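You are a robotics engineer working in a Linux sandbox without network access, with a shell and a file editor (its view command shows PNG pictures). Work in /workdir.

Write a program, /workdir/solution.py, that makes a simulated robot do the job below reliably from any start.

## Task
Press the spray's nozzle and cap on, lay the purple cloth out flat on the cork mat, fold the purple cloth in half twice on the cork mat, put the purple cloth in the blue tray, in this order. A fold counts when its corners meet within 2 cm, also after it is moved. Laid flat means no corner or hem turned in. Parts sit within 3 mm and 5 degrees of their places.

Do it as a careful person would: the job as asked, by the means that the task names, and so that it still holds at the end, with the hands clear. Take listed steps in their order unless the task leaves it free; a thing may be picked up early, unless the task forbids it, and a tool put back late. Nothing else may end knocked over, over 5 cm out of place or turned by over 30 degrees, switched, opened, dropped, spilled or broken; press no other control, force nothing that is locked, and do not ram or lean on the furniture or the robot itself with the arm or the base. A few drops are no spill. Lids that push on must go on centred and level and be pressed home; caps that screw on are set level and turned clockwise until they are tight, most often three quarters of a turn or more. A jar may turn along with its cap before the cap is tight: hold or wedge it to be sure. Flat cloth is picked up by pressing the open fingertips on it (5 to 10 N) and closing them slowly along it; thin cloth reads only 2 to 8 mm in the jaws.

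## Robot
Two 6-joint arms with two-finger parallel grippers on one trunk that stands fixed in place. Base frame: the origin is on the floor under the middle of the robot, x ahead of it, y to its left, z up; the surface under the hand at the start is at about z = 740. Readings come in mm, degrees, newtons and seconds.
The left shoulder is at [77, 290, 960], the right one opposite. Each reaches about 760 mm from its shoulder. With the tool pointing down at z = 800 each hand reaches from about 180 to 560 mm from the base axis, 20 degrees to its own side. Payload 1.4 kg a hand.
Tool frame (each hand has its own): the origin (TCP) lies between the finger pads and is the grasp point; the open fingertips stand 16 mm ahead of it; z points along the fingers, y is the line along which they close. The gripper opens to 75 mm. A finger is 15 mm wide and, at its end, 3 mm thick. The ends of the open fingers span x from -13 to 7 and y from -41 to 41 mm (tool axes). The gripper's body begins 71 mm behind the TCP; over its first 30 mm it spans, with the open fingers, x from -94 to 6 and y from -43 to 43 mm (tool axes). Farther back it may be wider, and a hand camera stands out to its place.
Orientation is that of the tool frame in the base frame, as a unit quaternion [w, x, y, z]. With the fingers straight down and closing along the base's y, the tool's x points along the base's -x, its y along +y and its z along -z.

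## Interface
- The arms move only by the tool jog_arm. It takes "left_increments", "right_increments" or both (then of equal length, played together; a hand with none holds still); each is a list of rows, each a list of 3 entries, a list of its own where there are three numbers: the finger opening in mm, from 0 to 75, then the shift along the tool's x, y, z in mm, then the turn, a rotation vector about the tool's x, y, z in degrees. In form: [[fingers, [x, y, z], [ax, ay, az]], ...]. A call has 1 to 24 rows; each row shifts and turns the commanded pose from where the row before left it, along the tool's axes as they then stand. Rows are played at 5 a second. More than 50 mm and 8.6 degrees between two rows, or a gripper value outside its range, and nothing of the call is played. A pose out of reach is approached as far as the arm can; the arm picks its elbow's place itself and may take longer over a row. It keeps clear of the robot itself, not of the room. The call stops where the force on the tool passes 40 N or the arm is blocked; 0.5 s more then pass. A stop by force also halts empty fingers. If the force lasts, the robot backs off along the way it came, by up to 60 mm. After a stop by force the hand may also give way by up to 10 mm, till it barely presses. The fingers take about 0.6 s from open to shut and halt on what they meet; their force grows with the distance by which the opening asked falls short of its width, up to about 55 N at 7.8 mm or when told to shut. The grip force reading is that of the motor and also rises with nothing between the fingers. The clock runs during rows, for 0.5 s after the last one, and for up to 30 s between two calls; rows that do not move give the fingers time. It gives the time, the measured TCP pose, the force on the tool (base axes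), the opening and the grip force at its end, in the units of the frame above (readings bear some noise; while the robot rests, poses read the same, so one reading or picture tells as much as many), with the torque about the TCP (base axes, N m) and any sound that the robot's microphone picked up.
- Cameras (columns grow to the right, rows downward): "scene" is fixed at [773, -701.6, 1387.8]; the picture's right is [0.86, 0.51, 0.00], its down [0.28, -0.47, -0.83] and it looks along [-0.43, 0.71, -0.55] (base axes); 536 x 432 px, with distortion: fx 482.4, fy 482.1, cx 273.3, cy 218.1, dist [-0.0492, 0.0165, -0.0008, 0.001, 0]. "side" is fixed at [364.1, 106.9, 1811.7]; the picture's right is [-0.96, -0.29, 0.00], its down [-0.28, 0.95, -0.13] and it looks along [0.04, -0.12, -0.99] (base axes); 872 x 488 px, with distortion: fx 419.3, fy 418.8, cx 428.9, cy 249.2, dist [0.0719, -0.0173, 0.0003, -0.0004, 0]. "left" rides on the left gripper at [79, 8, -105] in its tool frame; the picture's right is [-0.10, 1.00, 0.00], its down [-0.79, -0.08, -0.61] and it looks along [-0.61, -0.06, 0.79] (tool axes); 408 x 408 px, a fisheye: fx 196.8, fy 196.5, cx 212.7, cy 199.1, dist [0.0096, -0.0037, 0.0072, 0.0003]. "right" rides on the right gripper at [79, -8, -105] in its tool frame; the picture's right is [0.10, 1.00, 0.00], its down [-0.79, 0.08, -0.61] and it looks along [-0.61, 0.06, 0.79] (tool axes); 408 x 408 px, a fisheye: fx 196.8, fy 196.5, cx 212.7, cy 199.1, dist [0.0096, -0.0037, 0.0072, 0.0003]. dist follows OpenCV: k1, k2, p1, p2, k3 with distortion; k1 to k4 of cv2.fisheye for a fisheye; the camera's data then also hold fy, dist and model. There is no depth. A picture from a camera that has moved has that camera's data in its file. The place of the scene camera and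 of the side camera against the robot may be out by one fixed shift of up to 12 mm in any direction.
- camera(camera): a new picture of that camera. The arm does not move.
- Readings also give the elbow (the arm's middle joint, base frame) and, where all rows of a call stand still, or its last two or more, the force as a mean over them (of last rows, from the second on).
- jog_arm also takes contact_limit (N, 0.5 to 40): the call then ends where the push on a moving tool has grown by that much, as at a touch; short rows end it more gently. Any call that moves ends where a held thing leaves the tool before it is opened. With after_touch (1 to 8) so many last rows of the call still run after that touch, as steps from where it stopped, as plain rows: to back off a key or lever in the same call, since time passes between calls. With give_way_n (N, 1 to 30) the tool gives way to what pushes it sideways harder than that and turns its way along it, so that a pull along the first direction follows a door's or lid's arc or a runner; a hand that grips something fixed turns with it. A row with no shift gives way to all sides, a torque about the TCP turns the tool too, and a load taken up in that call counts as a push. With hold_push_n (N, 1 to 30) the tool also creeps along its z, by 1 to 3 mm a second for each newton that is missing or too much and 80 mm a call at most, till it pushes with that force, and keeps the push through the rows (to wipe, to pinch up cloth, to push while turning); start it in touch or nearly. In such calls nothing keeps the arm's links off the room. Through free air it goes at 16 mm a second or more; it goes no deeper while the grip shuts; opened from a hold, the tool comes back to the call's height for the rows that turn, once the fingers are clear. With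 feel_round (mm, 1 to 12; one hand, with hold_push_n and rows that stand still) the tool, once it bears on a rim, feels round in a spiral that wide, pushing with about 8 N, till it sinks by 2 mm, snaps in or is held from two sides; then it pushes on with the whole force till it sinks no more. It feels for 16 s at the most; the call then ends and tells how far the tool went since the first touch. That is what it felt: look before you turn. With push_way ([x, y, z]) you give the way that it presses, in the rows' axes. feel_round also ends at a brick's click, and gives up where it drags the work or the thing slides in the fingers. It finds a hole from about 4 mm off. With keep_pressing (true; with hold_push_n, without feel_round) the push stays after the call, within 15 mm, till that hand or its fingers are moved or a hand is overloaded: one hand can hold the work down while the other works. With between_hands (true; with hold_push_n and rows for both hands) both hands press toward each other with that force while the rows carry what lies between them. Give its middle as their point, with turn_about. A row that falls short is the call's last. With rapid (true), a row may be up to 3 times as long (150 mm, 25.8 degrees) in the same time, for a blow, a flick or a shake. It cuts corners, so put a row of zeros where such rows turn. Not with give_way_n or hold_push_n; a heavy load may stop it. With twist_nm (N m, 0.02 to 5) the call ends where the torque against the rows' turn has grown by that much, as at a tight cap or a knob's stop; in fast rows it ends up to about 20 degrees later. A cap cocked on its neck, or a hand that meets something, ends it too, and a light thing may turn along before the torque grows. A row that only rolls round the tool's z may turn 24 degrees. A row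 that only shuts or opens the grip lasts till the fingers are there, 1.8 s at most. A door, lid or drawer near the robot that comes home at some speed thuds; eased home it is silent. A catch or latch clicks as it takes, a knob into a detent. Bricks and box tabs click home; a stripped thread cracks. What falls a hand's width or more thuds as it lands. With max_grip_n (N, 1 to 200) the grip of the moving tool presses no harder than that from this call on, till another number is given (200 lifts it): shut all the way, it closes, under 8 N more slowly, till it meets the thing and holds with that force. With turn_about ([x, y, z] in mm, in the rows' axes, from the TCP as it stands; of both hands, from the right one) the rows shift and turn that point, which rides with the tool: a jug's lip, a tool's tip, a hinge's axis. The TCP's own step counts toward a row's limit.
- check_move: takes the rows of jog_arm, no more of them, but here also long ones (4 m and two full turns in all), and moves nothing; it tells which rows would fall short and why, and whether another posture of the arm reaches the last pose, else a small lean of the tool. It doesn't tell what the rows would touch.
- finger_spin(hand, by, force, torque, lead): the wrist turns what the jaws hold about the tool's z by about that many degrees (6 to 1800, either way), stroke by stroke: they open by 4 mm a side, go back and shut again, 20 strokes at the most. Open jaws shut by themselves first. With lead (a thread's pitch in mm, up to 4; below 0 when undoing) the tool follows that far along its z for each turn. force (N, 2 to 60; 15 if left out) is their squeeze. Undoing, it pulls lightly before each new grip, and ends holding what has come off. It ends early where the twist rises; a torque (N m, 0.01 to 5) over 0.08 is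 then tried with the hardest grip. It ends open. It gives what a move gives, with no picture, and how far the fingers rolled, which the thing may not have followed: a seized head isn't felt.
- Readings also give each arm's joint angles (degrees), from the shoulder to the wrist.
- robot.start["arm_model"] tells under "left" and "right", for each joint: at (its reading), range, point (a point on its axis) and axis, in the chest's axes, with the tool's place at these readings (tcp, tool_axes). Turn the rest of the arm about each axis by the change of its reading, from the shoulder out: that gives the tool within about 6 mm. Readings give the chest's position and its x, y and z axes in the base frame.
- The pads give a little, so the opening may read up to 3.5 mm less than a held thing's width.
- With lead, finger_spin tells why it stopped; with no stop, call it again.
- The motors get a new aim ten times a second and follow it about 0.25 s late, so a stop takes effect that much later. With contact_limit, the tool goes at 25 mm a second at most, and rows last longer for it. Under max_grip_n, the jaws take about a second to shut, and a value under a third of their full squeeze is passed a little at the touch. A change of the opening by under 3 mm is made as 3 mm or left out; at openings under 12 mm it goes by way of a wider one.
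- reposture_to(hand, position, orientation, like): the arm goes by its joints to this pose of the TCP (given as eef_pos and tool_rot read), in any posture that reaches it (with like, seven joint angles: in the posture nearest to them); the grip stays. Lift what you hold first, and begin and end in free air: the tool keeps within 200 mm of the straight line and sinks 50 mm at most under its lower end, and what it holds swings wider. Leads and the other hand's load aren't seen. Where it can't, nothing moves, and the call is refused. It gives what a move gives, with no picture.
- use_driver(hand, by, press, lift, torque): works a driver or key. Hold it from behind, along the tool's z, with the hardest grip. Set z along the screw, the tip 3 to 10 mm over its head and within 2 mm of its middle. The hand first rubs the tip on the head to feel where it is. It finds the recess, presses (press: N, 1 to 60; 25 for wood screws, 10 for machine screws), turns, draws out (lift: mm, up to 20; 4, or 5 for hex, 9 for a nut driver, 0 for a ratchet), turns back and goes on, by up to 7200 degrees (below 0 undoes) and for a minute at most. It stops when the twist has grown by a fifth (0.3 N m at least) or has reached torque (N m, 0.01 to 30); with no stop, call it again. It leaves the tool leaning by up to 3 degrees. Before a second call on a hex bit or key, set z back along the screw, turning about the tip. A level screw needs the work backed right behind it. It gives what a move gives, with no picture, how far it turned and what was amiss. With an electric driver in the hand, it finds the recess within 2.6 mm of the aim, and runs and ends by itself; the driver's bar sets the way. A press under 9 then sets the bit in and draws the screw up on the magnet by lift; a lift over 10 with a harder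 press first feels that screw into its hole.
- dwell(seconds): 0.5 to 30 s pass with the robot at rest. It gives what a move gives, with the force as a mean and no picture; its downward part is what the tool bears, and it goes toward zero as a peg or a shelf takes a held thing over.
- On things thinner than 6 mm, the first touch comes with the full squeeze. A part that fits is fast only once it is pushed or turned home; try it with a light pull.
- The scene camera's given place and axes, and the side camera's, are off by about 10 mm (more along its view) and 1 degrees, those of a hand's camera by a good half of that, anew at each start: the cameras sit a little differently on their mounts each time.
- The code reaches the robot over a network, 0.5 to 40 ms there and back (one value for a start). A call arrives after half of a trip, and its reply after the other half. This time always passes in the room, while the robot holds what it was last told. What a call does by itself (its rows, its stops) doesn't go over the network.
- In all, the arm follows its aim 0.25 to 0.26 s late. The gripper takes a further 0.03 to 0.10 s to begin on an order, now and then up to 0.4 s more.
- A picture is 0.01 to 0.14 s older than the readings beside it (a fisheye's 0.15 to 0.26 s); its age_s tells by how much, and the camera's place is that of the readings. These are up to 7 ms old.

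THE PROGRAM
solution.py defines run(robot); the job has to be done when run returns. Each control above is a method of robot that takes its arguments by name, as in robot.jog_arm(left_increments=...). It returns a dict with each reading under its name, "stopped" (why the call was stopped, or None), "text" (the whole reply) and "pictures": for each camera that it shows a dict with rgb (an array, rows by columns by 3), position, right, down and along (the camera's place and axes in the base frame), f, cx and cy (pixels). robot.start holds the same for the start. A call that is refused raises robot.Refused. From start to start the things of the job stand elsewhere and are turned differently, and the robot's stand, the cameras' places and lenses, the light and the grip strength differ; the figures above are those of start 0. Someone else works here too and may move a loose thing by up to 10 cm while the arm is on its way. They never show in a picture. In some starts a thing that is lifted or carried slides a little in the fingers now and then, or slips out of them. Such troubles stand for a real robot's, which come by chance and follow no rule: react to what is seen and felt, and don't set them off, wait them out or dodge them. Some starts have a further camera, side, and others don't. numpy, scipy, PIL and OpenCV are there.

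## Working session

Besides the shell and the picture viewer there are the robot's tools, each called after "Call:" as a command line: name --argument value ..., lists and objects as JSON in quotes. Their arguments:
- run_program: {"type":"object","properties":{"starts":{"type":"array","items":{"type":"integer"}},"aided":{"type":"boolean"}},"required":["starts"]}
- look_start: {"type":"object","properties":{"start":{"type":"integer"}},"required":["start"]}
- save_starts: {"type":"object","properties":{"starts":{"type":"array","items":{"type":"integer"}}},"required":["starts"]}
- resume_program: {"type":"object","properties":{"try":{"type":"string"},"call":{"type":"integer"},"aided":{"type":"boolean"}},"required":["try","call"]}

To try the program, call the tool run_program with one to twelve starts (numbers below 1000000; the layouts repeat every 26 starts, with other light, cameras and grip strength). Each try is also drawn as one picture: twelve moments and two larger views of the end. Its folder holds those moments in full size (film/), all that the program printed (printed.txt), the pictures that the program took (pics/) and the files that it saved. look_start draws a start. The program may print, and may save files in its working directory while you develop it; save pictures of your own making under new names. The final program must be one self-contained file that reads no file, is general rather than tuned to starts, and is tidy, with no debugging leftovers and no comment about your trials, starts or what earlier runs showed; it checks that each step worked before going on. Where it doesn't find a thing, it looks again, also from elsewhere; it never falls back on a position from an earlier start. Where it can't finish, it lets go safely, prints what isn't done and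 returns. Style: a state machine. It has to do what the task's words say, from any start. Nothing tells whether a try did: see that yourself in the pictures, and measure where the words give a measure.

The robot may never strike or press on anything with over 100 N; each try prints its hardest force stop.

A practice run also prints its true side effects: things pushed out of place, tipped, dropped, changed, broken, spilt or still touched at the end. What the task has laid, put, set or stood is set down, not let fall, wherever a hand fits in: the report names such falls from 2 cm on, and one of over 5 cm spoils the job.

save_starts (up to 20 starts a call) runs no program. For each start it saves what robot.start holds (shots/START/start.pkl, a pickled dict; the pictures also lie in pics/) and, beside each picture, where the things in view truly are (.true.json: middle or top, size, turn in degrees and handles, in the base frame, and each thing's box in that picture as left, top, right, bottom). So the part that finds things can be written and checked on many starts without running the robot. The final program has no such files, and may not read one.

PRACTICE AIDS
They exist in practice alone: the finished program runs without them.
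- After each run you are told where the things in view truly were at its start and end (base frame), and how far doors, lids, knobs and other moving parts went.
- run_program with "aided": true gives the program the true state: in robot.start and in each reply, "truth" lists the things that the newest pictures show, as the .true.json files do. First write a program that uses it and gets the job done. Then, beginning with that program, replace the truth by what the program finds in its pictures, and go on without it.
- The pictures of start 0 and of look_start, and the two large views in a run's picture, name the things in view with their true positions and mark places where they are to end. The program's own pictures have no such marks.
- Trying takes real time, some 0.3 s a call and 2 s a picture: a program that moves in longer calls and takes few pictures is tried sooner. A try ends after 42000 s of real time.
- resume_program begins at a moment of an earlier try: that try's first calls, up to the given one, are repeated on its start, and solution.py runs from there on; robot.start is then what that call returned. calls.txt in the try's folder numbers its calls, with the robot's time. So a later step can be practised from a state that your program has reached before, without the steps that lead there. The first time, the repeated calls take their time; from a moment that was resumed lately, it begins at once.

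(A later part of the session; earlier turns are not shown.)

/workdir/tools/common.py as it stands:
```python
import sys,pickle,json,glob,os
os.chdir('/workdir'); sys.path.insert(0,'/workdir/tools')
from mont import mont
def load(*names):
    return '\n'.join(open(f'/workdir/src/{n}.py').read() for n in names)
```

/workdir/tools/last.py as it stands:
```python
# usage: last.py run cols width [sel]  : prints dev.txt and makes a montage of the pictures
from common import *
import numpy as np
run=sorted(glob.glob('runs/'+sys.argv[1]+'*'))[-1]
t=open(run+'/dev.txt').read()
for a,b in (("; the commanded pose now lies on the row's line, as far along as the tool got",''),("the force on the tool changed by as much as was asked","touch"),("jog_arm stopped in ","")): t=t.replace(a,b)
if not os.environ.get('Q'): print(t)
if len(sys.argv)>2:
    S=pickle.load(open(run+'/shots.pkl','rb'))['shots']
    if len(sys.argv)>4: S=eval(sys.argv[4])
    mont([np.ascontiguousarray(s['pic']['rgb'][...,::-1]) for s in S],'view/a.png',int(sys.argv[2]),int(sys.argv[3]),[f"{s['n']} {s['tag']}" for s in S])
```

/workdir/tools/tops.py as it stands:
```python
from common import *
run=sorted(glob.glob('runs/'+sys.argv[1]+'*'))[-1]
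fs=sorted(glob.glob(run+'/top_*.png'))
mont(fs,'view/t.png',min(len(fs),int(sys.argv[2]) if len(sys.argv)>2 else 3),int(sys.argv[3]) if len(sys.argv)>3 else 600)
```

Call:
resume_program --try "runs/008_start0" --call 141 --aided true

```text
start 0: the program ran to its end; ended at 186 s after 14 calls; force stops 0; side effects: none; picture: runs/009_start0/film.png
truly, at the start (base frame, mm): screen spray bottle middle [486.0, -245.0, 797.0], turned -74.0 degrees; black spray nozzle middle [389.0, -268.0, 748.0], turned 77.0 degrees; teal spray cap middle [341.0, -250.0, 753.0], turned 71.0 degrees; purple cloth middle [371.0, 322.0, 759.0], its own corners [[451.0, 321.0, 743.0], [423.0, 248.0, 741.0], [302.0, 335.0, 741.0], [381.0, 419.0, 741.0]], 24% lying open; cork mat top [438.0, -20.0, 743.0], turned -90.0 degrees; blue tray top [633.0, 310.0, 744.0], turned -90.0 degrees; new display middle [391.0, -406.0, 755.0], turned -90.0 degrees; cracked display middle [458.0, -557.0, 775.0], turned -90.0 degrees; blue keypad cover middle [458.0, -583.0, 777.0], turned -90.0 degrees; small parts board middle [463.0, -406.0, 746.0], turned -90.0 degrees; red scrap tray middle [463.0, -751.0, 752.0], turned -90.0 degrees
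truly, at the end (base frame, mm): screen spray bottle middle [486.0, -245.0, 797.0], turned -74.0 degrees; black spray nozzle middle [389.0, -268.0, 748.0], turned 77.0 degrees; teal spray cap middle [341.0, -250.0, 753.0], turned 71.0 degrees; purple cloth middle [415.0, 49.0, 751.0], its own corners [[392.0, -22.0, 745.0], [442.0, 159.0, 763.0], [371.0, -34.0, 772.0], [427.0, -81.0, 744.0]], 42% lying open; cork mat top [438.0, -20.0, 743.0], turned -90.0 degrees; blue tray top [633.0, 310.0, 744.0], turned -90.0 degrees; new display middle [391.0, -406.0, 755.0], turned -90.0 degrees; small parts board middle [463.0, -406.0, 746.0], turned -90.0 degrees; blue tray middle [633.0, 310.0, 755.0], turned -90.0 degrees
```

```bash
cd /workdir; python3 tools/last.py 009 3 500; python3 tools/tops.py 009 1 700
```

```text
[153]    cloth 0.42 top 775.0 [[397, -15, 745], [446, 166, 763], [376, -27, 772], [432, -74, 744]]
[153] area 0.57
[154]    cloth 0.42 top 775.0 [[397, -15, 745], [446, 166, 763], [376, -27, 772], [432, -74, 744]]
[154] 35.86
[155] CHECKPOINT kite t 185.8 call 155
```

View /workdir/view/t.png

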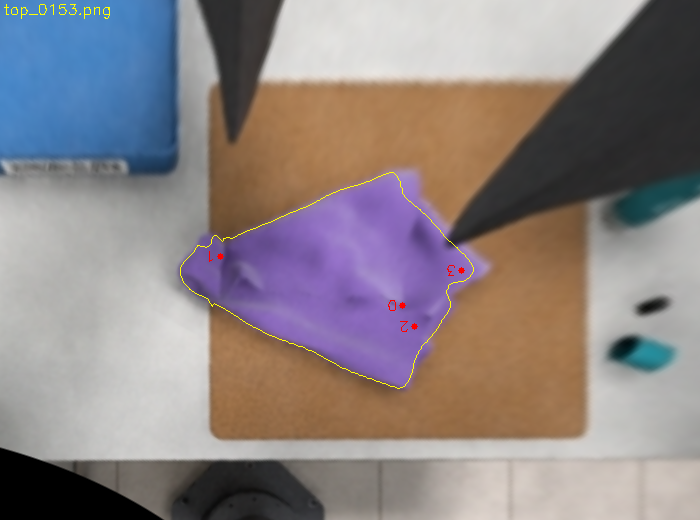

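```bash
cd /workdir && cat src/kin.py src/view.py
```

```text
import time

import cv2
import numpy as np
from scipy import ndimage
from scipy.optimize import least_squares
from scipy.spatial.transform import Rotation

# ---------------------------------------------------------------- geometry

UP = np.array([0.0, 0.0, 1.0])
TOOL_DOWN = np.diag([-1.0, 1.0, -1.0])


def vec(*values):
    return np.array(values, float)


def norm(v):
    return np.linalg.norm(v, axis=-1)


def unit(v):
    return np.asarray(v, float) / np.maximum(norm(v), 1e-9)[..., None]


def wrap(degrees):
    return (degrees + 180.0) % 360.0 - 180.0


def rot(axis, degrees):
    """Rotation matrices about the x, y or z axis (0, 1, 2)."""
    angle = np.radians(degrees)
    m = np.zeros(np.shape(angle) + (3, 3))
    i, j = (axis + 1) % 3, (axis + 2) % 3
    m[..., axis, axis] = 1.0
    m[..., i, i] = m[..., j, j] = np.cos(angle)
    m[..., j, i] = np.sin(angle)
    m[..., i, j] = -m[..., j, i]
    return m


def from_rotvec(degrees):
    return Rotation.from_rotvec(np.array(degrees, float), degrees=True).as_matrix()


def to_rotvec(matrix):
    return Rotation.from_matrix(matrix).as_rotvec(degrees=True)


def apply(matrix, v):
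    return (matrix @ np.asarray(v, float)[..., None])[..., 0]


def heading(v):
    return np.degrees(np.arctan2(v[..., 1], v[..., 0]))


def along(degrees):
    angle = np.radians(degrees)
    return np.stack([np.cos(angle), np.sin(angle), np.zeros_like(angle)], -1)


def at_height(point, z):
    return vec(point[0], point[1], z)


def tool_axes(yaw, tilt, lean=0.0):
    """The tool pointing down, tilted forward toward the heading yaw; the jaws close across it."""
    return rot(2, yaw) @ rot(0, lean) @ rot(1, -np.asarray(tilt, float)) @ TOOL_DOWN


class Kinematics:
    """Closed-form model of one arm; joints are yaw, shoulder, elbow, wrist pitch, yaw, roll."""

    SHOULDER_OUT, UPPER, FORE, FORE_UP, WRIST = 20.0, 264.0, 245.0, 60.0, 74.0
    TCP = vec(44.0, 0.0, 166.3)

    def __init__(self, model, chest):
        self.base = vec(model["point"][0][0], model["point"][0][1], chest[2])
        self.sign = -np.sign(model["axis"][0][2])
        self.limits = np.delete(np.array(model["range"], float), 2, axis=0)

    def chain(self, q):
        """Shoulder, elbow, two wrist points, TCP and the tool's axes."""
        q = np.moveaxis(q, -1, 0)
        turn = rot(2, -self.sign * q[0])
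        shoulder = self.base + turn[..., 0] * self.SHOULDER_OUT
        elbow = shoulder + (turn @ rot(1, q[1]))[..., 2] * self.UPPER
        wrist = elbow + turn @ rot(1, q[1] + q[2] - 90.0) @ vec(self.FORE, 0.0, self.FORE_UP)
        frame = turn @ rot(1, q[1] + q[2] + q[3] - 180.0)
        hand = wrist - frame[..., 2] * self.WRIST
        axes = frame @ rot(0, self.sign * (q[4] - 90.0)) @ rot(2, self.sign * q[5]) @ TOOL_DOWN
        return shoulder, elbow, wrist, hand, hand + axes @ self.TCP, axes

    def forward(self, q):
        return self.chain(q)[4:]

    def inverse(self, point, axes):
        """Joint angles for poses; where the arm is too short, it is left stretched out."""
        hand = point - axes @ self.TCP - self.base
        yaw = heading(hand)
        local = rot(2, -yaw) @ axes @ TOOL_DOWN
        side = -np.degrees(np.arcsin(np.clip(local[..., 1, 2], -1.0, 1.0)))
        pitch = np.arctan2(local[..., 0, 2], local[..., 2, 2])
        roll = np.degrees(np.arctan2(local[..., 1, 0], local[..., 1, 1]))
        r = norm(hand[..., :2]) - self.SHOULDER_OUT + self.WRIST * np.sin(pitch)
        z = hand[..., 2] + self.WRIST * np.cos(pitch)
        fore = np.hypot(self.FORE, self.FORE_UP)
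        bend = np.arccos(np.clip((r * r + z * z - self.UPPER ** 2 - fore ** 2) / (2 * self.UPPER * fore), -1, 1))
        shoulder = np.degrees(np.arctan2(r, z) - np.arctan2(fore * np.sin(bend), self.UPPER + fore * np.cos(bend)))
        elbow = np.degrees(bend + np.arctan2(self.FORE_UP, self.FORE))
        return np.stack([-self.sign * yaw, shoulder, elbow, wrap(np.degrees(pitch) + 180.0 - shoulder - elbow),
                         90.0 + self.sign * side, self.sign * roll], -1)

    def margin(self, q):
        """Degrees left to the nearest joint limit or to a straight elbow."""
        ends = np.minimum(q - self.limits[:, 0], self.limits[:, 1] - q).min(-1)
        return np.minimum(ends, (q[..., 2] - 26.0) / 2.0)

    def load(self, q):
        """Rough gravity torque (N m) on the three pitch joints and the wrist's yaw joint."""
        shoulder, elbow, wrist, hand, _, axes = self.chain(q)
        masses = [(1.4, (shoulder + elbow) / 2), (1.0, (elbow + wrist) / 2), (0.8, (wrist + hand) / 2),
                  (0.7, hand + axes[..., 2] * 60.0)]
        out = along(-self.sign * q[..., 0])
        across = np.cross(out, UP) * self.sign
        levers = [(shoulder, out), (elbow, out), (wrist, out), (hand, across)]
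        return np.stack([sum(m * ((p - pivot) * way).sum(-1) for m, p in masses[i:]) * 0.0098
                         for i, (pivot, way) in enumerate(levers)], -1)


# ---------------------------------------------------------------- cameras

class View:
    """One picture with its lens and its place in the base frame."""

    def __init__(self, picture):
        self.image = balanced(np.asarray(picture["rgb"]))
        self.origin = np.array(picture["position"], float)
        axes = np.column_stack([picture["right"], picture["down"], picture["along"]])
        self.axes = Rotation.from_matrix(axes).as_matrix()
        self.focal = vec(picture["f"], picture.get("fy", picture["f"]))
        self.centre = vec(picture["cx"], picture["cy"])
        self.dist = np.array(picture.get("dist", np.zeros(5)), float)
        self.fisheye = picture.get("model") == "fisheye"

    def pixels(self, local):
        """Pixels of points given in the camera's own axes."""
        x, y, z = np.moveaxis(np.asarray(local, float), -1, 0)
        k = self.dist
        if self.fisheye:
            r = np.maximum(np.hypot(x, y), 1e-9)
            t = np.minimum(np.arctan2(r, z), 1.6)
            s = t * (1 + t * t * (k[0] + t * t * (k[1] + t * t * (k[2] + t * t * k[3])))) / r
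            u, v = x * s, y * s
        else:
            z = np.maximum(z, 1e-3)
            x, y = np.clip(x / z, -1.8, 1.8), np.clip(y / z, -1.8, 1.8)
            r2 = np.minimum(x * x + y * y, 2.0)
            s = 1 + r2 * (k[0] + r2 * (k[1] + r2 * k[4]))
            u = x * s + 2 * k[2] * x * y + k[3] * (r2 + 2 * x * x)
            v = y * s + k[2] * (r2 + 2 * y * y) + 2 * k[3] * x * y
        return np.stack([u, v], -1) * self.focal + self.centre

    def local_rays(self, pixels):
        """Unit directions of pixels in the camera's own axes."""
        uv = (np.asarray(pixels, float) - self.centre) / self.focal
        k = self.dist
        if self.fisheye:
            r = np.maximum(np.linalg.norm(uv, axis=-1, keepdims=True), 1e-9)
            t = r
            for _ in range(8):
                t = r / (1 + t * t * (k[0] + t * t * (k[1] + t * t * (k[2] + t * t * k[3]))))
            return np.concatenate([uv / r * np.sin(t), np.cos(t)], -1)
        xy, one = uv, np.ones_like(uv[..., :1])
        for _ in range(8):
            xy = xy + uv - (self.pixels(np.concatenate([xy, one], -1)) - self.centre) / self.focal
        rays = np.concatenate([xy, one], -1)
        return rays / np.linalg.norm(rays, axis=-1, keepdims=True)

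    def project(self, points):
        return self.pixels((np.asarray(points, float) - self.origin) @ self.axes)

    def rays(self, pixels):
        return self.local_rays(pixels) @ self.axes.T

    def on_plane(self, pixels, z):
        rays = self.rays(pixels)
        return self.origin + rays * ((z - self.origin[2]) / np.minimum(rays[..., 2:], -1e-3))

    def sample(self, image, points, fill=0):
        """An image's values where a grid of base-frame points appears in it."""
        uv = self.project(points).astype(np.float32)
        return cv2.remap(image, uv[..., 0], uv[..., 1], cv2.INTER_LINEAR, borderValue=fill)
```

```bash
cd /workdir && cat src/calib.py src/arm.py
```

```text
# ---------------------------------------------------------------- calibration on the cork mat

TABLE_Z, MAT_Z = 740.0, 743.0
MAT_HALF = vec(180.0, 190.0)
OPEN = 75.0
FINGER_TIP = vec(4.7, 1.7, 15.2)


def balanced(rgb):
    """The picture as floats, scaled so that the grey bench and walls read about 1 in each colour."""
    image = cv2.GaussianBlur(rgb.astype(np.float32), (0, 0), 0.6)
    pixels = image[::3, ::3].reshape(-1, 3)
    top = pixels.max(1)
    grey = pixels[(pixels.min(1) > 0.72 * top) & (top > 0.45 * np.percentile(top, 97))]
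    return image / np.maximum(np.median(grey if len(grey) > 50 else pixels, axis=0), 1.0)


def blobs(mask, smallest):
    """The connected parts of a mask, largest first."""
    count, labels, stats, _ = cv2.connectedComponentsWithStats(mask.astype(np.uint8))
    order = 1 + np.argsort(-stats[1:, 4])
    return [labels == i for i in order if stats[i, 4] >= smallest]


def outline(mask, image, reach=4.0):
    """Points on a mask's border, their outward normals and the image's profile across it."""
    contours = cv2.findContours(mask.astype(np.uint8), cv2.RETR_EXTERNAL, cv2.CHAIN_APPROX_NONE)[0]
    points = np.vstack([c[:, 0] for c in contours])
    rows, columns = np.gradient(cv2.GaussianBlur(mask.astype(np.float32), (0, 0), 1.5))
    normals = -unit(np.stack([columns, rows], -1)[points[:, 1], points[:, 0]])
    grid = (points[:, None] + normals[:, None] * np.linspace(-reach, reach, 17)[:, None]).astype(np.float32)
    return points, normals, cv2.remap(image, grid[..., 0], grid[..., 1], cv2.INTER_LINEAR)


def crossing(profile, reach=4.0):
    """Where each profile passes from its inner to its outer level, in pixels from its middle."""
    inner, outer = profile[:, :2].mean(1, keepdims=True), profile[:, -2:].mean(1, keepdims=True)
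    share = np.clip((profile - outer) / (inner - outer + 1e-9), -0.2, 1.2)
    return (share[:, 1:] + share[:, :-1]).mean(1) * reach - reach


def mat_edges(view):
    """Pixels where cork meets the bare bench."""
    red, green, blue = np.moveaxis(view.image, -1, 0)
    total = red + green + blue + 0.2
    parts = blobs((red - blue > 0.15 * total) & (green - blue > 0.04 * total) & (red - green > 0.06 * total), 300)
    if not parts:
        return np.zeros((0, 2))
    points, normals, profile = outline(np.any(parts, axis=0), view.image)
    inner, outer = profile[:, :2].mean(1), profile[:, -2:].mean(1)
    bench = (outer[:, 2] > 1.6 * inner[:, 2]) & (outer[:, 1] > 1.05 * inner[:, 1]) & (outer.min(1) > 0.75 * outer.max(1))
    edges = points + normals * crossing(profile[..., 2])[:, None]
    return edges[bench][::2]


class Mat:
    """The cork mat. Its first estimate fixes the frame that both arms and all cameras are fitted to."""

    def __init__(self, centre, yaw):
        self.centre = at_height(centre, MAT_Z)
        self.axes = rot(2, yaw)

    @classmethod
    def find(cls, views):
        points = [view.on_plane(mat_edges(view), MAT_Z)[:, :2] for view in views]
        points = np.vstack(points)
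        points = points[(points[:, 0] > 100.0) & (norm(points) < 1200.0)]
        if len(points) < 100:
            return None
        middle = np.percentile(points, [3, 97], axis=0).mean(0)

        def misfit(x):
            return (np.abs((points - x[:2]) @ rot(2, x[2])[:2, :2]) - MAT_HALF).max(1)

        fits = [least_squares(misfit, [*middle, yaw], loss="cauchy", f_scale=15.0) for yaw in (-30.0, 0.0, 30.0)]
        best = min(fits, key=lambda fit: fit.cost)
        if np.median(np.abs(best.fun)) > 25.0:
            return None
        return cls(best.x[:2], (best.x[2] + 45.0) % 90.0 - 45.0)

    def edge_misfit(self, rays, origin, axes):
        """The angle by which each ray misses the mat's nearest edge."""
        origin, rays = (origin - self.centre) @ self.axes, rays @ axes.T @ self.axes
        hits = (origin + rays * (-origin[2] / np.minimum(rays[:, 2:], -0.01)))[:, :2]
        across = (np.abs(hits) - MAT_HALF).argmax(1)
        side = np.sign(hits[np.arange(len(hits)), across])
        out = side * MAT_HALF[across] - origin[across]
        down = np.where(out * side < 0, TABLE_Z - MAT_Z, 0.0) - origin[2]
        miss = rays[np.arange(len(rays)), across] * down - rays[:, 2] * out
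        return miss / np.hypot(out, down), np.abs(hits).min(1) < MAT_HALF[0] - 15.0

    def locate(self, view, spread):
        """Move a view to where the mat's edges say it is, within spread (degrees, mm) of its place.

        Returns the information matrix of the edges alone, or None if they don't fit."""
        rays = view.local_rays(mat_edges(view))
        if len(rays) < 40:
            return None
        prior = np.repeat(spread, 3)

        def misfit(x, rays):
            return self.edge_misfit(rays, view.origin + x[3:], from_rotvec(x[:3]) @ view.axes)[0] * view.focal[0]

        x = np.zeros(6)
        for scale in (8.0, 2.5, 0.8, 0.3):
            for _ in range(6):
                miss = misfit(x, rays)
                slope = np.column_stack([(misfit(x + d, rays) - miss) / 1e-3 for d in np.eye(6) * 1e-3])
                straight = self.edge_misfit(rays, view.origin + x[3:], from_rotvec(x[:3]) @ view.axes)[1]
                weight = straight * (np.abs(slope).max(1) < 50.0) / (scale ** 2 + miss ** 2) / 4.0
                information = slope.T @ (slope * weight[:, None])
                x -= np.linalg.solve(information + np.diag(prior ** -2.0), slope.T @ (weight * miss) + x / prior ** 2)
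        if np.mean(np.abs(misfit(x, rays)) < 0.8) < 0.6 or np.abs(x / prior).max() > 6.0:
            return None
        view.origin, view.axes = view.origin + x[3:], from_rotvec(x[:3]) @ view.axes
        return information


def finger_tips(view, expected):
    """Pixels of the two dark fingertips near where they are expected, or None."""
    found = []
    for u, v in np.round(expected).astype(int):
        patch = cv2.resize(view.image[v - 30:v + 40, u - 30:u + 30, 0], None, fx=4, fy=4, interpolation=cv2.INTER_CUBIC)
        parts = [part for part in blobs(patch < 0.7 * np.median(patch[:40]), 2000) if part[-1].any()]
        if not parts or parts[0][:12].any():
            return None
        top = parts[0].any(1).argmax()
        middle = int(np.flatnonzero(parts[0][top]).mean())
        if not 30 < middle < 210 or top > 230:
            return None
        window = patch[top - 12:top + 24, middle - 24:middle + 24]
        behind = window[:4]
        if behind.min() < 0.8 * behind.max():
            return None
        dark = window < (behind.mean() + np.percentile(window[16:], 10)) / 2
        first = dark.any(1).argmax()
        column = np.nonzero(dark[first:first + 6])[1].mean()
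        found.append([u - 30 + (middle - 24 + column + 0.5) / 4 - 0.5, v - 30 + (top - 12 + first) / 4 - 0.5])
    return np.array(found)


class TrueArm:
    """Maps joint readings to the hand's true pose, fitted to what the hand's camera sees.

    Unknowns: joint zeros, give under load, the base's turn and place, the camera's turn and place."""

    USUAL = vec(0, 0, 0, 0, 0, 0, .04, .05, .5, .7, 0, -.7, 0, 0, 0, 0, 0, 0, 0, 0, 0, 0)
    SPREAD = vec(2, 1.5, 1.5, 3, 2, 3, .04, .06, .3, .4, .7, .7, 3, 20, 20, 8, .5, .5, .5, 6, 6, 7)
    PLAY = np.repeat([0.15, 0.8], 3)

    def __init__(self, kinematics, mount):
        self.kin, self.mount = kinematics, mount
        self.x = self.USUAL.copy()
        self.poses, self.tips = [], []

    def _give(self, q, x):
        return x[..., :6] + np.pad(x[..., 6:10] * self.kin.load(q), [(0, 0)] * (q.ndim - 1) + [(1, 1)])

    def tool(self, q, x=None):
        x = self.x if x is None else x
        point, axes = self.kin.forward(q + self._give(q, x))
        turn = from_rotvec(x[10:13])
        return (point - self.kin.base) @ turn.T + self.kin.base + x[13:16], turn @ axes

    def joints(self, point, axes):
        """The readings at which the tool truly has this pose."""
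        turn = from_rotvec(self.x[10:13])
        true = self.kin.inverse((point - self.kin.base - self.x[13:16]) @ turn + self.kin.base, turn.T @ axes)
        return true - self._give(true - self.x[:6], self.x)

    def camera_mount(self, x=None):
        x = self.x if x is None else x
        return self.mount[0] + x[19:22], from_rotvec(x[16:19]) @ self.mount[1]

    def camera(self, q, x=None):
        point, axes = self.tool(q, x)
        origin, turn = self.camera_mount(x)
        return point + axes @ origin, axes @ turn

    def tip_points(self, width, x=None):
        """The fingertips in the camera's axes."""
        origin, turn = self.camera_mount(x)
        tips = FINGER_TIP * [[1, -1, 1], [1, 1, 1]] + np.multiply.outer(width, [[0, -0.5, 0], [0, 0.5, 0]])
        return (tips - origin) @ turn

    def learn(self, view, q, width, mat):
        """Place a hand camera's view, and refit the model with what it shows."""
        view.origin, view.axes = self.camera(q)
        tips = finger_tips(view, view.pixels(self.tip_points(width))) if width > OPEN - 0.5 else None
        if tips is not None:
            self.tips.append(view.local_rays(tips))
        information = mat.locate(view, (3.0, 15.0) if len(self.poses) < 6 else (0.6, 3.0))
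        if information is not None:
            blurred = np.linalg.inv(np.linalg.inv(information + 1e-6 * np.eye(6)) + np.diag(self.PLAY ** 2))
            self.poses.append((q, view.origin, view.axes, np.linalg.cholesky(blurred).T))
            self.fit()
            view.origin, view.axes = self.camera(q)
            mat.locate(view, self.PLAY[[0, 3]] * 1.3)
        return information is not None

    def fit(self):
        q, origins, axes, weights = (np.array(column) for column in zip(*self.poses[-60:]))

        def misfit(scaled):
            x = self.USUAL + scaled * self.SPREAD
            origin, turn = self.camera(q, x)
            error = np.hstack([to_rotvec(turn @ axes.transpose(0, 2, 1)), origin - origins])
            parts = [apply(weights, error).ravel(), scaled]
            if self.tips:
                parts.append((unit(self.tip_points(OPEN, x)) - np.median(self.tips, axis=0)).ravel() / 0.001)
            return np.concatenate(parts)

        start = (self.x - self.USUAL) / self.SPREAD
        self.x = self.USUAL + least_squares(misfit, start, loss="soft_l1", f_scale=2.0, max_nfev=8).x * self.SPREAD


# ---------------------------------------------------------------- arms

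class Failed(Exception):
    """A step did not work; the message says what was seen or felt."""


def path(start, end, step=30.0, turn=7.0):
    """Evenly spaced poses on the straight way from one pose to another, without the first."""
    spin = to_rotvec(start[1].T @ end[1])
    count = int(np.ceil(max(1.0, norm(end[0] - start[0]) / step, norm(spin) / turn)))
    return [(start[0] + (end[0] - start[0]) * k / count, start[1] @ from_rotvec(spin * k / count))
            for k in range(1, count + 1)]


class Arm:
    """One arm. Its point and axes are the true pose of the tool, as far as the model knows it."""

    def __init__(self, rig, side, start):
        self.rig, self.side = rig, side
        self.kin = Kinematics(start["arm_model"][side], start["chest position"])
        self.read(start)
        camera = View(start["pictures"][side])
        point, axes = self.aim = self.kin.forward(self.q)
        self.model = TrueArm(self.kin, (axes.T @ (camera.origin - point), axes.T @ camera.axes))
        self.grip = min(self.width, OPEN)

    def read(self, reply):
        angles = np.delete(np.array(reply[self.side + "_joint angles"], float), 2)
        self.q = self.kin.inverse(np.array(reply[self.side + "_eef_pos"], float), self.kin.forward(angles)[1])
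        if np.abs(self.q - angles).max() > 1.0:
            self.q = angles
        self.width = reply[self.side + "_grip_width"]
        self.force = np.array(reply.get(self.side + "_mean force") or reply[self.side + "_ft_force"], float)

    @property
    def pose(self):
        return self.model.tool(self.q)

    @property
    def point(self):
        return self.pose[0]

    @property
    def axes(self):
        return self.pose[1]

    @property
    def aimed(self):
        """The true pose that the motors are told to hold."""
        return self.model.tool(self.kin.inverse(*self.aim))

    def resync(self, lost):
        """Keep the notion of the commanded pose near the measured one: stops and limits change it."""
        point, axes = self.kin.forward(self.q)
        miss, turn = point - self.aim[0], to_rotvec(self.aim[1].T @ axes)
        share = 1.0 if lost or norm(miss) > 20.0 or norm(turn) > 6.0 else 0.15
        self.aim = self.aim[0] + share * miss, self.aim[1] @ from_rotvec(share * turn)

    def margin(self, point, axes):
        return self.kin.margin(self.model.joints(point, axes))

    def rows(self, poses, grips):
        """Rows that take the commanded pose through true poses, and the commanded pose after each."""
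        rows, aims = [], [self.aim]
        for pose, grip in zip(poses, grips):
            point, axes = aims[-1]
            goal = aims[-1] if pose is None else self.kin.forward(self.model.joints(*pose))
            shift, turn = axes.T @ (goal[0] - point), to_rotvec(axes.T @ goal[1])
            shift, turn = shift / max(1.0, norm(shift) / 49.0), turn / max(1.0, norm(turn) / 8.5)
            rows.append([float(np.clip(grip, 0.0, OPEN)), shift.tolist(), turn.tolist()])
            aims.append((point + axes @ shift, axes @ from_rotvec(turn)))
        return rows, aims[1:]

    def play(self, poses, grips=None, **options):
        return self.rig.play({self: poses}, None if grips is None else {self: grips}, **options)

    def move(self, point, axes=None, step=30.0, grip=None, **options):
        start = self.aimed
        poses = path(start, (np.asarray(point, float), start[1] if axes is None else axes), step)
        return self.play(poses, None if grip is None else [grip] * len(poses), **options)

    def shift(self, by, **options):
        return self.move(self.aimed[0] + by, **options)

    def settle(self, point, axes, within=1.0, tries=3):
        """Work off what the soft joints have left of a move."""
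        for _ in range(tries):
            miss, turn = point - self.point, axes @ self.axes.T
            if norm(miss) < within and norm(to_rotvec(turn)) < 1.2 * within:
                return
            aimed = self.aimed
            self.play([(aimed[0] + 0.85 * miss, from_rotvec(0.7 * to_rotvec(turn)) @ aimed[1]), None])

    def fingers(self, opening, rows=1, **options):
        openings = np.linspace(min(self.width, OPEN), opening, rows + 1)[1:]
        return self.play([None] * rows, openings, **options)

    def look(self):
        self.play([None])
        view = View(self.rig.picture(self.side))
        self.model.learn(view, self.q, self.width, self.rig.mat)
        return view


class Rig:
    """The robot: both arms and the fixed cameras."""

    def __init__(self, robot):
        self.robot = robot
        self.left, self.right = self.arms = [Arm(self, side, robot.start) for side in ("left", "right")]
        self.fixed = {name: None for name in ("scene", "side") if name in robot.start["pictures"]}
        self.mat = None

    def picture(self, name):
        return self.robot.camera(camera=name)["pictures"][name]

    def look(self, name):
        """A fixed camera's view, placed by the mat the first time that it shows the mat well."""
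        view = View(self.picture(name))
        if self.fixed[name] is not None:
            view.origin, view.axes = self.fixed[name]
        elif self.mat.locate(view, (1.0, 15.0)) is not None:
            self.fixed[name] = view.origin, view.axes
        return view

    def play(self, poses, grips=None, **options):
        """Play poses (None: stay) and openings for one arm or both. Returns why it stopped, if it did."""
        grips = grips or {}
        count = max(len(p) for p in poses.values())
        plans = {}
        for arm, way in poses.items():
            openings = list(grips.get(arm, [arm.grip]))
            plans[arm] = arm.rows(list(way) + [None] * (count - len(way)), openings + openings[-1:] * count)
        for first in range(0, count, 24):
            rows = {arm.side + "_increments": plan[0][first:first + 24] for arm, plan in plans.items()}
            self.reply = self.robot.jog_arm(**rows, **options)
            for arm in self.arms:
                arm.read(self.reply)
            for arm, (played, aims) in plans.items():
                last = min(first + 24, count) - 1
                arm.grip, arm.aim = played[last][0], aims[last]
                arm.resync(bool(self.reply["stopped"]) or "hold_push_n" in options)
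            if self.reply["stopped"]:
                return self.reply["stopped"]
        return None
```

```bash
cd /workdir && cat src/clothsee.py src/dev.py src/exp_base.py; cat tools/build.sh tools/last.py tools/tops.py tools/shots.py; ls runs; nproc
```

```text
# ---------------------------------------------------------------- seeing the cloth

def purple(image):
    """How purple each pixel is, from 0 to 1."""
    red, green, blue = np.moveaxis(image, -1, 0)
    return np.clip((np.minimum(red, blue) - green) / (red + green + blue + 0.08) / 0.07, 0.0, 1.0)


class TopMap:
    """A plan of the bench at 1 mm a cell; rows run along x and columns along y."""

    def __init__(self, low, high):
        self.low = np.asarray(low, float)[:2]
        x, y = np.meshgrid(np.arange(low[0], high[0]), np.arange(low[1], high[1]), indexing="ij")
        self.xy = np.stack([x, y], -1)

    def of(self, view, image, z):
        return view.sample(image, np.dstack([self.xy, np.full(self.xy.shape[:2], z)]))


def cloth_map(views, plan, z=MAT_Z + 2.0):
    """Cells that some view shows purple and none shows as bare bench, mat or tray."""
    cloth, bare = [], []
    for view in views:
        score = purple(view.image)
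        bright = view.image.max(-1) > 0.5
        cloth.append(plan.of(view, score, z))
        bare.append(plan.of(view, (1.0 - score) * bright.astype(np.float32), z))
    return (np.max(cloth, axis=0) > 0.5) & (np.max(bare, axis=0) < 0.5)

import pickle,os,io,builtins,traceback
np.set_printoptions(precision=1,suppress=True,linewidth=160)
_log=open('dev.txt','w')
NCALL=[0]
def log(*a):
    print(f'[{NCALL[0]}]',*[np.round(x,2) if isinstance(x,float) else x for x in a],file=_log,flush=True)
class Wrap:
    def __init__(s,robot): s.r=robot;s.start=robot.start;s.Refused=robot.Refused;s.truth={};s.note(robot.start);s.pics=[];s.rig=None
    def note(s,r):
        for t in r.get('truth') or []:
            if 'centre' in t or t['name'] not in s.truth: s.truth[t['name']]=t
    def __getattr__(s,n):
        def f(**k):
            r=getattr(s.r,n)(**k);NCALL[0]+=1;s.note(r)
            if r.get('stopped'): log('STOP',n,r['stopped'])
            for l in r.get('text','').split('\n'):
                if l and not l.startswith(('t:','left_','right_','chest','left joints','right joints','stopped in row')) and n!='camera': log('TEXT',l[:300])
            return r
        return f
SHOTS=[]
_View=View
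class View(_View):
    def __init__(s,p):
        super().__init__(p); s.pic=p; s.n=NCALL[0]; s.tag=''
        w=W[0]
        if w is not None:
            s.truth=dict(w.truth)
            if w.rig is not None and w.rig.mat is not None: s.arms={a.side:(a.pose,a.width,a.q,a.model.camera_mount()) for a in w.rig.arms}
        SHOTS.append(s)
W=[None]
def dump():
    rig=W[0].rig
    pickle.dump(dict(mat=(rig.mat.centre,rig.mat.axes) if rig and rig.mat else None,shots=[{k:v for k,v in s.__dict__.items() if k in('pic','n','tag','truth','arms','origin','axes','mount')} for s in SHOTS]),open('shots.pkl','wb'))
def T(name):
    return [t for n,t in W[0].truth.items() if name in n][0]
def world(p):
    m=W[0].rig.mat
    return m.centre+(np.array(p,float)-MATTRUE[0])@m.axes.T
MATTRUE=[None]
class _P(pickle.Pickler):
    def persistent_id(s,o): return 'robot' if o is W[0] else None
    def reducer_override(s,o):
        if isinstance(o,type) and globals().get(o.__name__) is o and o.__name__ in MINE: return _cls,(o.__name__,)
        return NotImplemented
def _cls(n): return globals()[n]
def _enc(o,seen):
    if o is W[0]: return ('@robot',)
    if type(o).__name__ in MINE:
        if id(o) in seen: return ('@ref',id(o))
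        seen.add(id(o)); return ('@obj',type(o).__name__,id(o),_enc({k:v for k,v in o.__dict__.items() if k not in('reply','pic','truth') and not callable(v)},seen))
    if isinstance(o,dict): return ('@dict',[(_enc(k,seen),_enc(v,seen)) for k,v in o.items()])
    if isinstance(o,list): return [_enc(v,seen) for v in o]
    if isinstance(o,tuple): return ('@tup',[_enc(v,seen) for v in o])
    return o
def _dec(o,seen):
    if isinstance(o,list): return [_dec(v,seen) for v in o]
    if isinstance(o,tuple):
        if o[0]=='@robot': return W[0]
        if o[0]=='@ref': return seen[o[1]]
        if o[0]=='@tup': return tuple(_dec(v,seen) for v in o[1])
        if o[0]=='@dict': return {_dec(k,seen):_dec(v,seen) for k,v in o[1]}
        x=seen[o[2]]=object.__new__(globals()[o[1]]);x.__dict__.update(_dec(o[3],seen));return x
    return o
class _Mine:
    def __contains__(s,n): return isinstance(globals().get(n),type) and getattr(globals()[n],'__module__','')==Rig.__module__ and n!='Wrap'
MINE=_Mine()
def checkpoint(name,extra=None):
    rig=W[0].rig
    rig.left.play([None])
    pickle.dump((_enc((rig,extra),set()),NCALL[0],MATTRUE[0],W[0].truth),open(f'ck_{rig.reply["t"]:.1f}.pkl','wb'))
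    log('CHECKPOINT',name,'t',rig.reply['t'],'call',NCALL[0])
def begin(robot):
    W[0]=w=Wrap(robot)
    if robot.start['t']>0:
        import glob
        fs=sorted(glob.glob(f'/workdir/runs/*/ck_{robot.start["t"]:.1f}.pkl'))
        for f in fs[::-1]:
            st,NCALL[0],MATTRUE[0],tr=pickle.load(open(f,'rb'))
            rig,extra=_dec(st,{})
            if norm(rig.right.kin.forward(rig.right.q)[0]-robot.start['right_eef_pos'])<1.5: break
        else: raise SystemExit('no checkpoint '+str(fs))
        w.truth={**tr,**w.truth};w.rig=rig;[a.resync(False) for a in rig.arms];rig.reply=robot.start
        return rig,extra
    if 'cork mat' in w.truth: MATTRUE[0]=np.array(w.truth['cork mat']['top'])
    return None,None
def run(robot):
    rig,extra=begin(robot)
    try: experiment(W[0],rig,extra)
    except Exception:
        log(traceback.format_exc()); print(traceback.format_exc()[-600:])
    finally: dump()
def glide(rig,goals,step=35.0,grips=None):
    poses={}
    for arm,(p,R) in goals.items():
        q0,q1=arm.kin.inverse(*arm.aim),arm.model.joints(np.asarray(p,float),R)
        n=1
        if arm.kin.margin(q1)<0: log('LIMIT',arm.side,q1)
        while True:
            P,A=arm.model.tool(q0+(q1-q0)*np.linspace(0,1,n+1)[:,None])
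            if norm(np.diff(P,axis=0)).max()<step and norm(to_rotvec(A[:-1].transpose(0,2,1)@A[1:])).max()<7.5: break
            n+=1
        poses[arm]=list(zip(P[1:],A[1:]))
    return rig.play(poses,grips)
def calibrate(w):
    rig=w.rig=Rig(w)
    rig.mat=Mat.find([View(w.start['pictures'][n]) for n in rig.fixed])
    c=rig.mat.centre
    # side offset, forward offset, height, yaw, tilt, lean
    table=[(250,-80,250,-20,0,0),(150,-20,200,-60,15,0),(130,40,150,20,25,10),(110,-60,130,-90,-15,10),(120,-60,230,40,-10,-15),(200,60,220,-30,35,0),(170,-110,160,-30,10,-20)]
    for arm in rig.arms:
        s=arm.kin.sign
        for y,x,z,yaw,tilt,lean in table:
            p=vec(np.clip(c[0],420,470)+x,c[1]+s*y,c[2]+(max(z,185) if s<0 and y>125 else z));R=tool_axes(s*yaw,tilt,s*lean)
            m=arm.margin(p,R)
            if m<2: log('skip',arm.side,p,m); continue
            glide(rig,{arm:(p,R)}); v=arm.look()
        log(arm.side,len(arm.model.poses),len(arm.model.tips),arm.model.x)
        glide(rig,{arm:(vec(290,s*300,1020),tool_axes(0,0))})
    for n in rig.fixed: rig.look(n)
    return rig
def tips(axes):
    """Height of the TCP over the lowest fingertip corner."""
    return max(-(axes@vec(x,0,16))[2] for x in (7,-8))
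def tip_pose(xy,z,axes):
    """TCP for the fingertips' leading corner at xy,z"""
    return at_height(xy,z)-axes@vec(4,0,16)+vec(0,0,0)
def cl():
    t=T('cloth'); log('   cloth',t['lies_open'],'top',t['top_z'],[world(c).round().astype(int).tolist() for c in t['own_corners']])
def snap(rig,*cams):
    for c in cams: rig.look(c) if c in rig.fixed else getattr(rig,c).look()
    cl()
def pinch(rig,arm,xy,axes,opening=40,push=6,z=MAT_Z,rows=6,above=50):
    p=tip_pose(xy,z,axes)
    glide(rig,{arm:(p+vec(0,0,above+40),axes)},grips={arm:[opening]})
    arm.move(p+vec(0,0,above),axes); arm.move(p+vec(0,0,12),axes,step=15)
    arm.shift(vec(0,0,-22),step=3,contact_limit=4)
    z0=arm.point[2]-tips(arm.axes)
    arm.fingers(0,rows,hold_push_n=push,push_way=(arm.axes.T@-UP).tolist())
    log('pinch',arm.side,'z',z0,arm.point[2]-tips(arm.axes),'w',arm.width,'F',arm.force)
def survey(rig):
    c=rig.mat.centre
    goals={a:(vec(c[0]-110,c[1]+a.kin.sign*170,1010),tool_axes(-a.kin.sign*25,10)) for a in rig.arms}
    glide(rig,goals,grips={a:[75] for a in rig.arms})
    views=[a.look() for a in rig.arms]
    plan=TopMap(c-[260,300,0],c+[260,400,0])
    m=cloth_map(views,plan)
    ims=[np.clip(plan.of(v,v.image,745)[...,::-1]*190,0,255).astype(np.uint8) for v in views]
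    cs=cv2.findContours(m.astype(np.uint8),cv2.RETR_EXTERNAL,cv2.CHAIN_APPROX_NONE)[0]
    im=ims[0].copy(); cv2.drawContours(im,cs,-1,(0,255,255),1)
    for i,p in enumerate(T('cloth')['own_corners']):
        u=(world(p)[:2]-plan.low)[::-1]; cv2.circle(im,tuple(np.int32(u)),3,(0,0,255),-1);cv2.putText(im,str(i),tuple(np.int32(u)+5),0,.5,(0,0,255),1)
    cv2.imwrite(f'top_{NCALL[0]:04d}.png',np.ascontiguousarray(im[::-1,::-1])); cl(); log('area',m.sum()/62500)
    return m,plan
def fit_axes(arm,p,yaw,tilt=15,need=4):
    for t in list(range(tilt,90,3))+list(range(tilt,-40,-3)):
        A=tool_axes(yaw,t)
        if arm.margin(np.asarray(p,float)-A@vec(4,0,16),A)>need: return A
    log('UNREACHABLE',arm.side,p,yaw); return tool_axes(yaw,45)
def radial(arm,p): return heading(np.asarray(p,float)-arm.kin.base)
def carry(rig,ways,step=25.0,yaws=None,tilt=20,**kw):
    """ways: arm -> list of fingertip points; orientation follows."""
    n=len(next(iter(ways.values())));poses={a:[] for a in ways};last={a:a.aimed for a in ways}
    for i in range(n):
        goal={}
        for a,w in ways.items():
            A=fit_axes(a,w[i],radial(a,w[i]) if yaws is None else yaws[a],tilt);goal[a]=(np.asarray(w[i],float)-A@vec(4,0,16),A)
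        k=max(len(path(last[a],goal[a],step)) for a in ways)
        for a in ways:
            sp=to_rotvec(last[a][1].T@goal[a][1]);poses[a]+=[(last[a][0]+(goal[a][0]-last[a][0])*j/k,last[a][1]@from_rotvec(sp*j/k)) for j in range(1,k+1)];last[a]=goal[a]
    return rig.play(poses,**kw)
def release(rig,arms,opening=30,up=60):
    rig.play({a:[None]*3 for a in arms},{a:[opening/3,opening*2/3,opening] for a in arms})
    rig.play({a:path(a.aimed,(a.aimed[0]+vec(0,0,up),a.aimed[1]),15) for a in arms})
#!/bin/bash
# usage: build.sh exp_file   (dev build)
cd /workdir; cat src/kin.py src/view.py src/calib.py src/arm.py $(for f in $EXTRA; do echo src/$f.py; done) src/dev.py src/exp_base.py $1 > solution.py; python3 -m py_compile solution.py
# usage: last.py run cols width [sel]  : prints dev.txt and makes a montage of the pictures
from common import *
import numpy as np
run=sorted(glob.glob('runs/'+sys.argv[1]+'*'))[-1]
t=open(run+'/dev.txt').read()
for a,b in (("; the commanded pose now lies on the row's line, as far along as the tool got",''),("the force on the tool changed by as much as was asked","touch"),("jog_arm stopped in ","")): t=t.replace(a,b)
if not os.environ.get('Q'): print(t)
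if len(sys.argv)>2:
    S=pickle.load(open(run+'/shots.pkl','rb'))['shots']
    if len(sys.argv)>4: S=eval(sys.argv[4])
    mont([np.ascontiguousarray(s['pic']['rgb'][...,::-1]) for s in S],'view/a.png',int(sys.argv[2]),int(sys.argv[3]),[f"{s['n']} {s['tag']}" for s in S])
from common import *
run=sorted(glob.glob('runs/'+sys.argv[1]+'*'))[-1]
fs=sorted(glob.glob(run+'/top_*.png'))
mont(fs,'view/t.png',min(len(fs),int(sys.argv[2]) if len(sys.argv)>2 else 3),int(sys.argv[3]) if len(sys.argv)>3 else 600)
from common import *
exec(load('kin','view','calib'))
np.set_printoptions(precision=1,suppress=True,linewidth=200)
def shots(run):
    d=pickle.load(open(glob.glob(f'runs/{run}')[0]+'/shots.pkl','rb'));out=[]
    for s in d['shots']:
        v=View(s['pic']);v.__dict__.update(s);v.bgr=np.ascontiguousarray(s['pic']['rgb'][...,::-1]);out.append(v)
    mat=None
    if d['mat']: mat=Mat(d['mat'][0],0);mat.axes=d['mat'][1]
    return out,mat
003_start0
004_start0
004_start1
004_start3
005_start1
005_start18
005_start2
005_start45
006_start0
006_start1
007_start0
008_start0
009_start0
2
```

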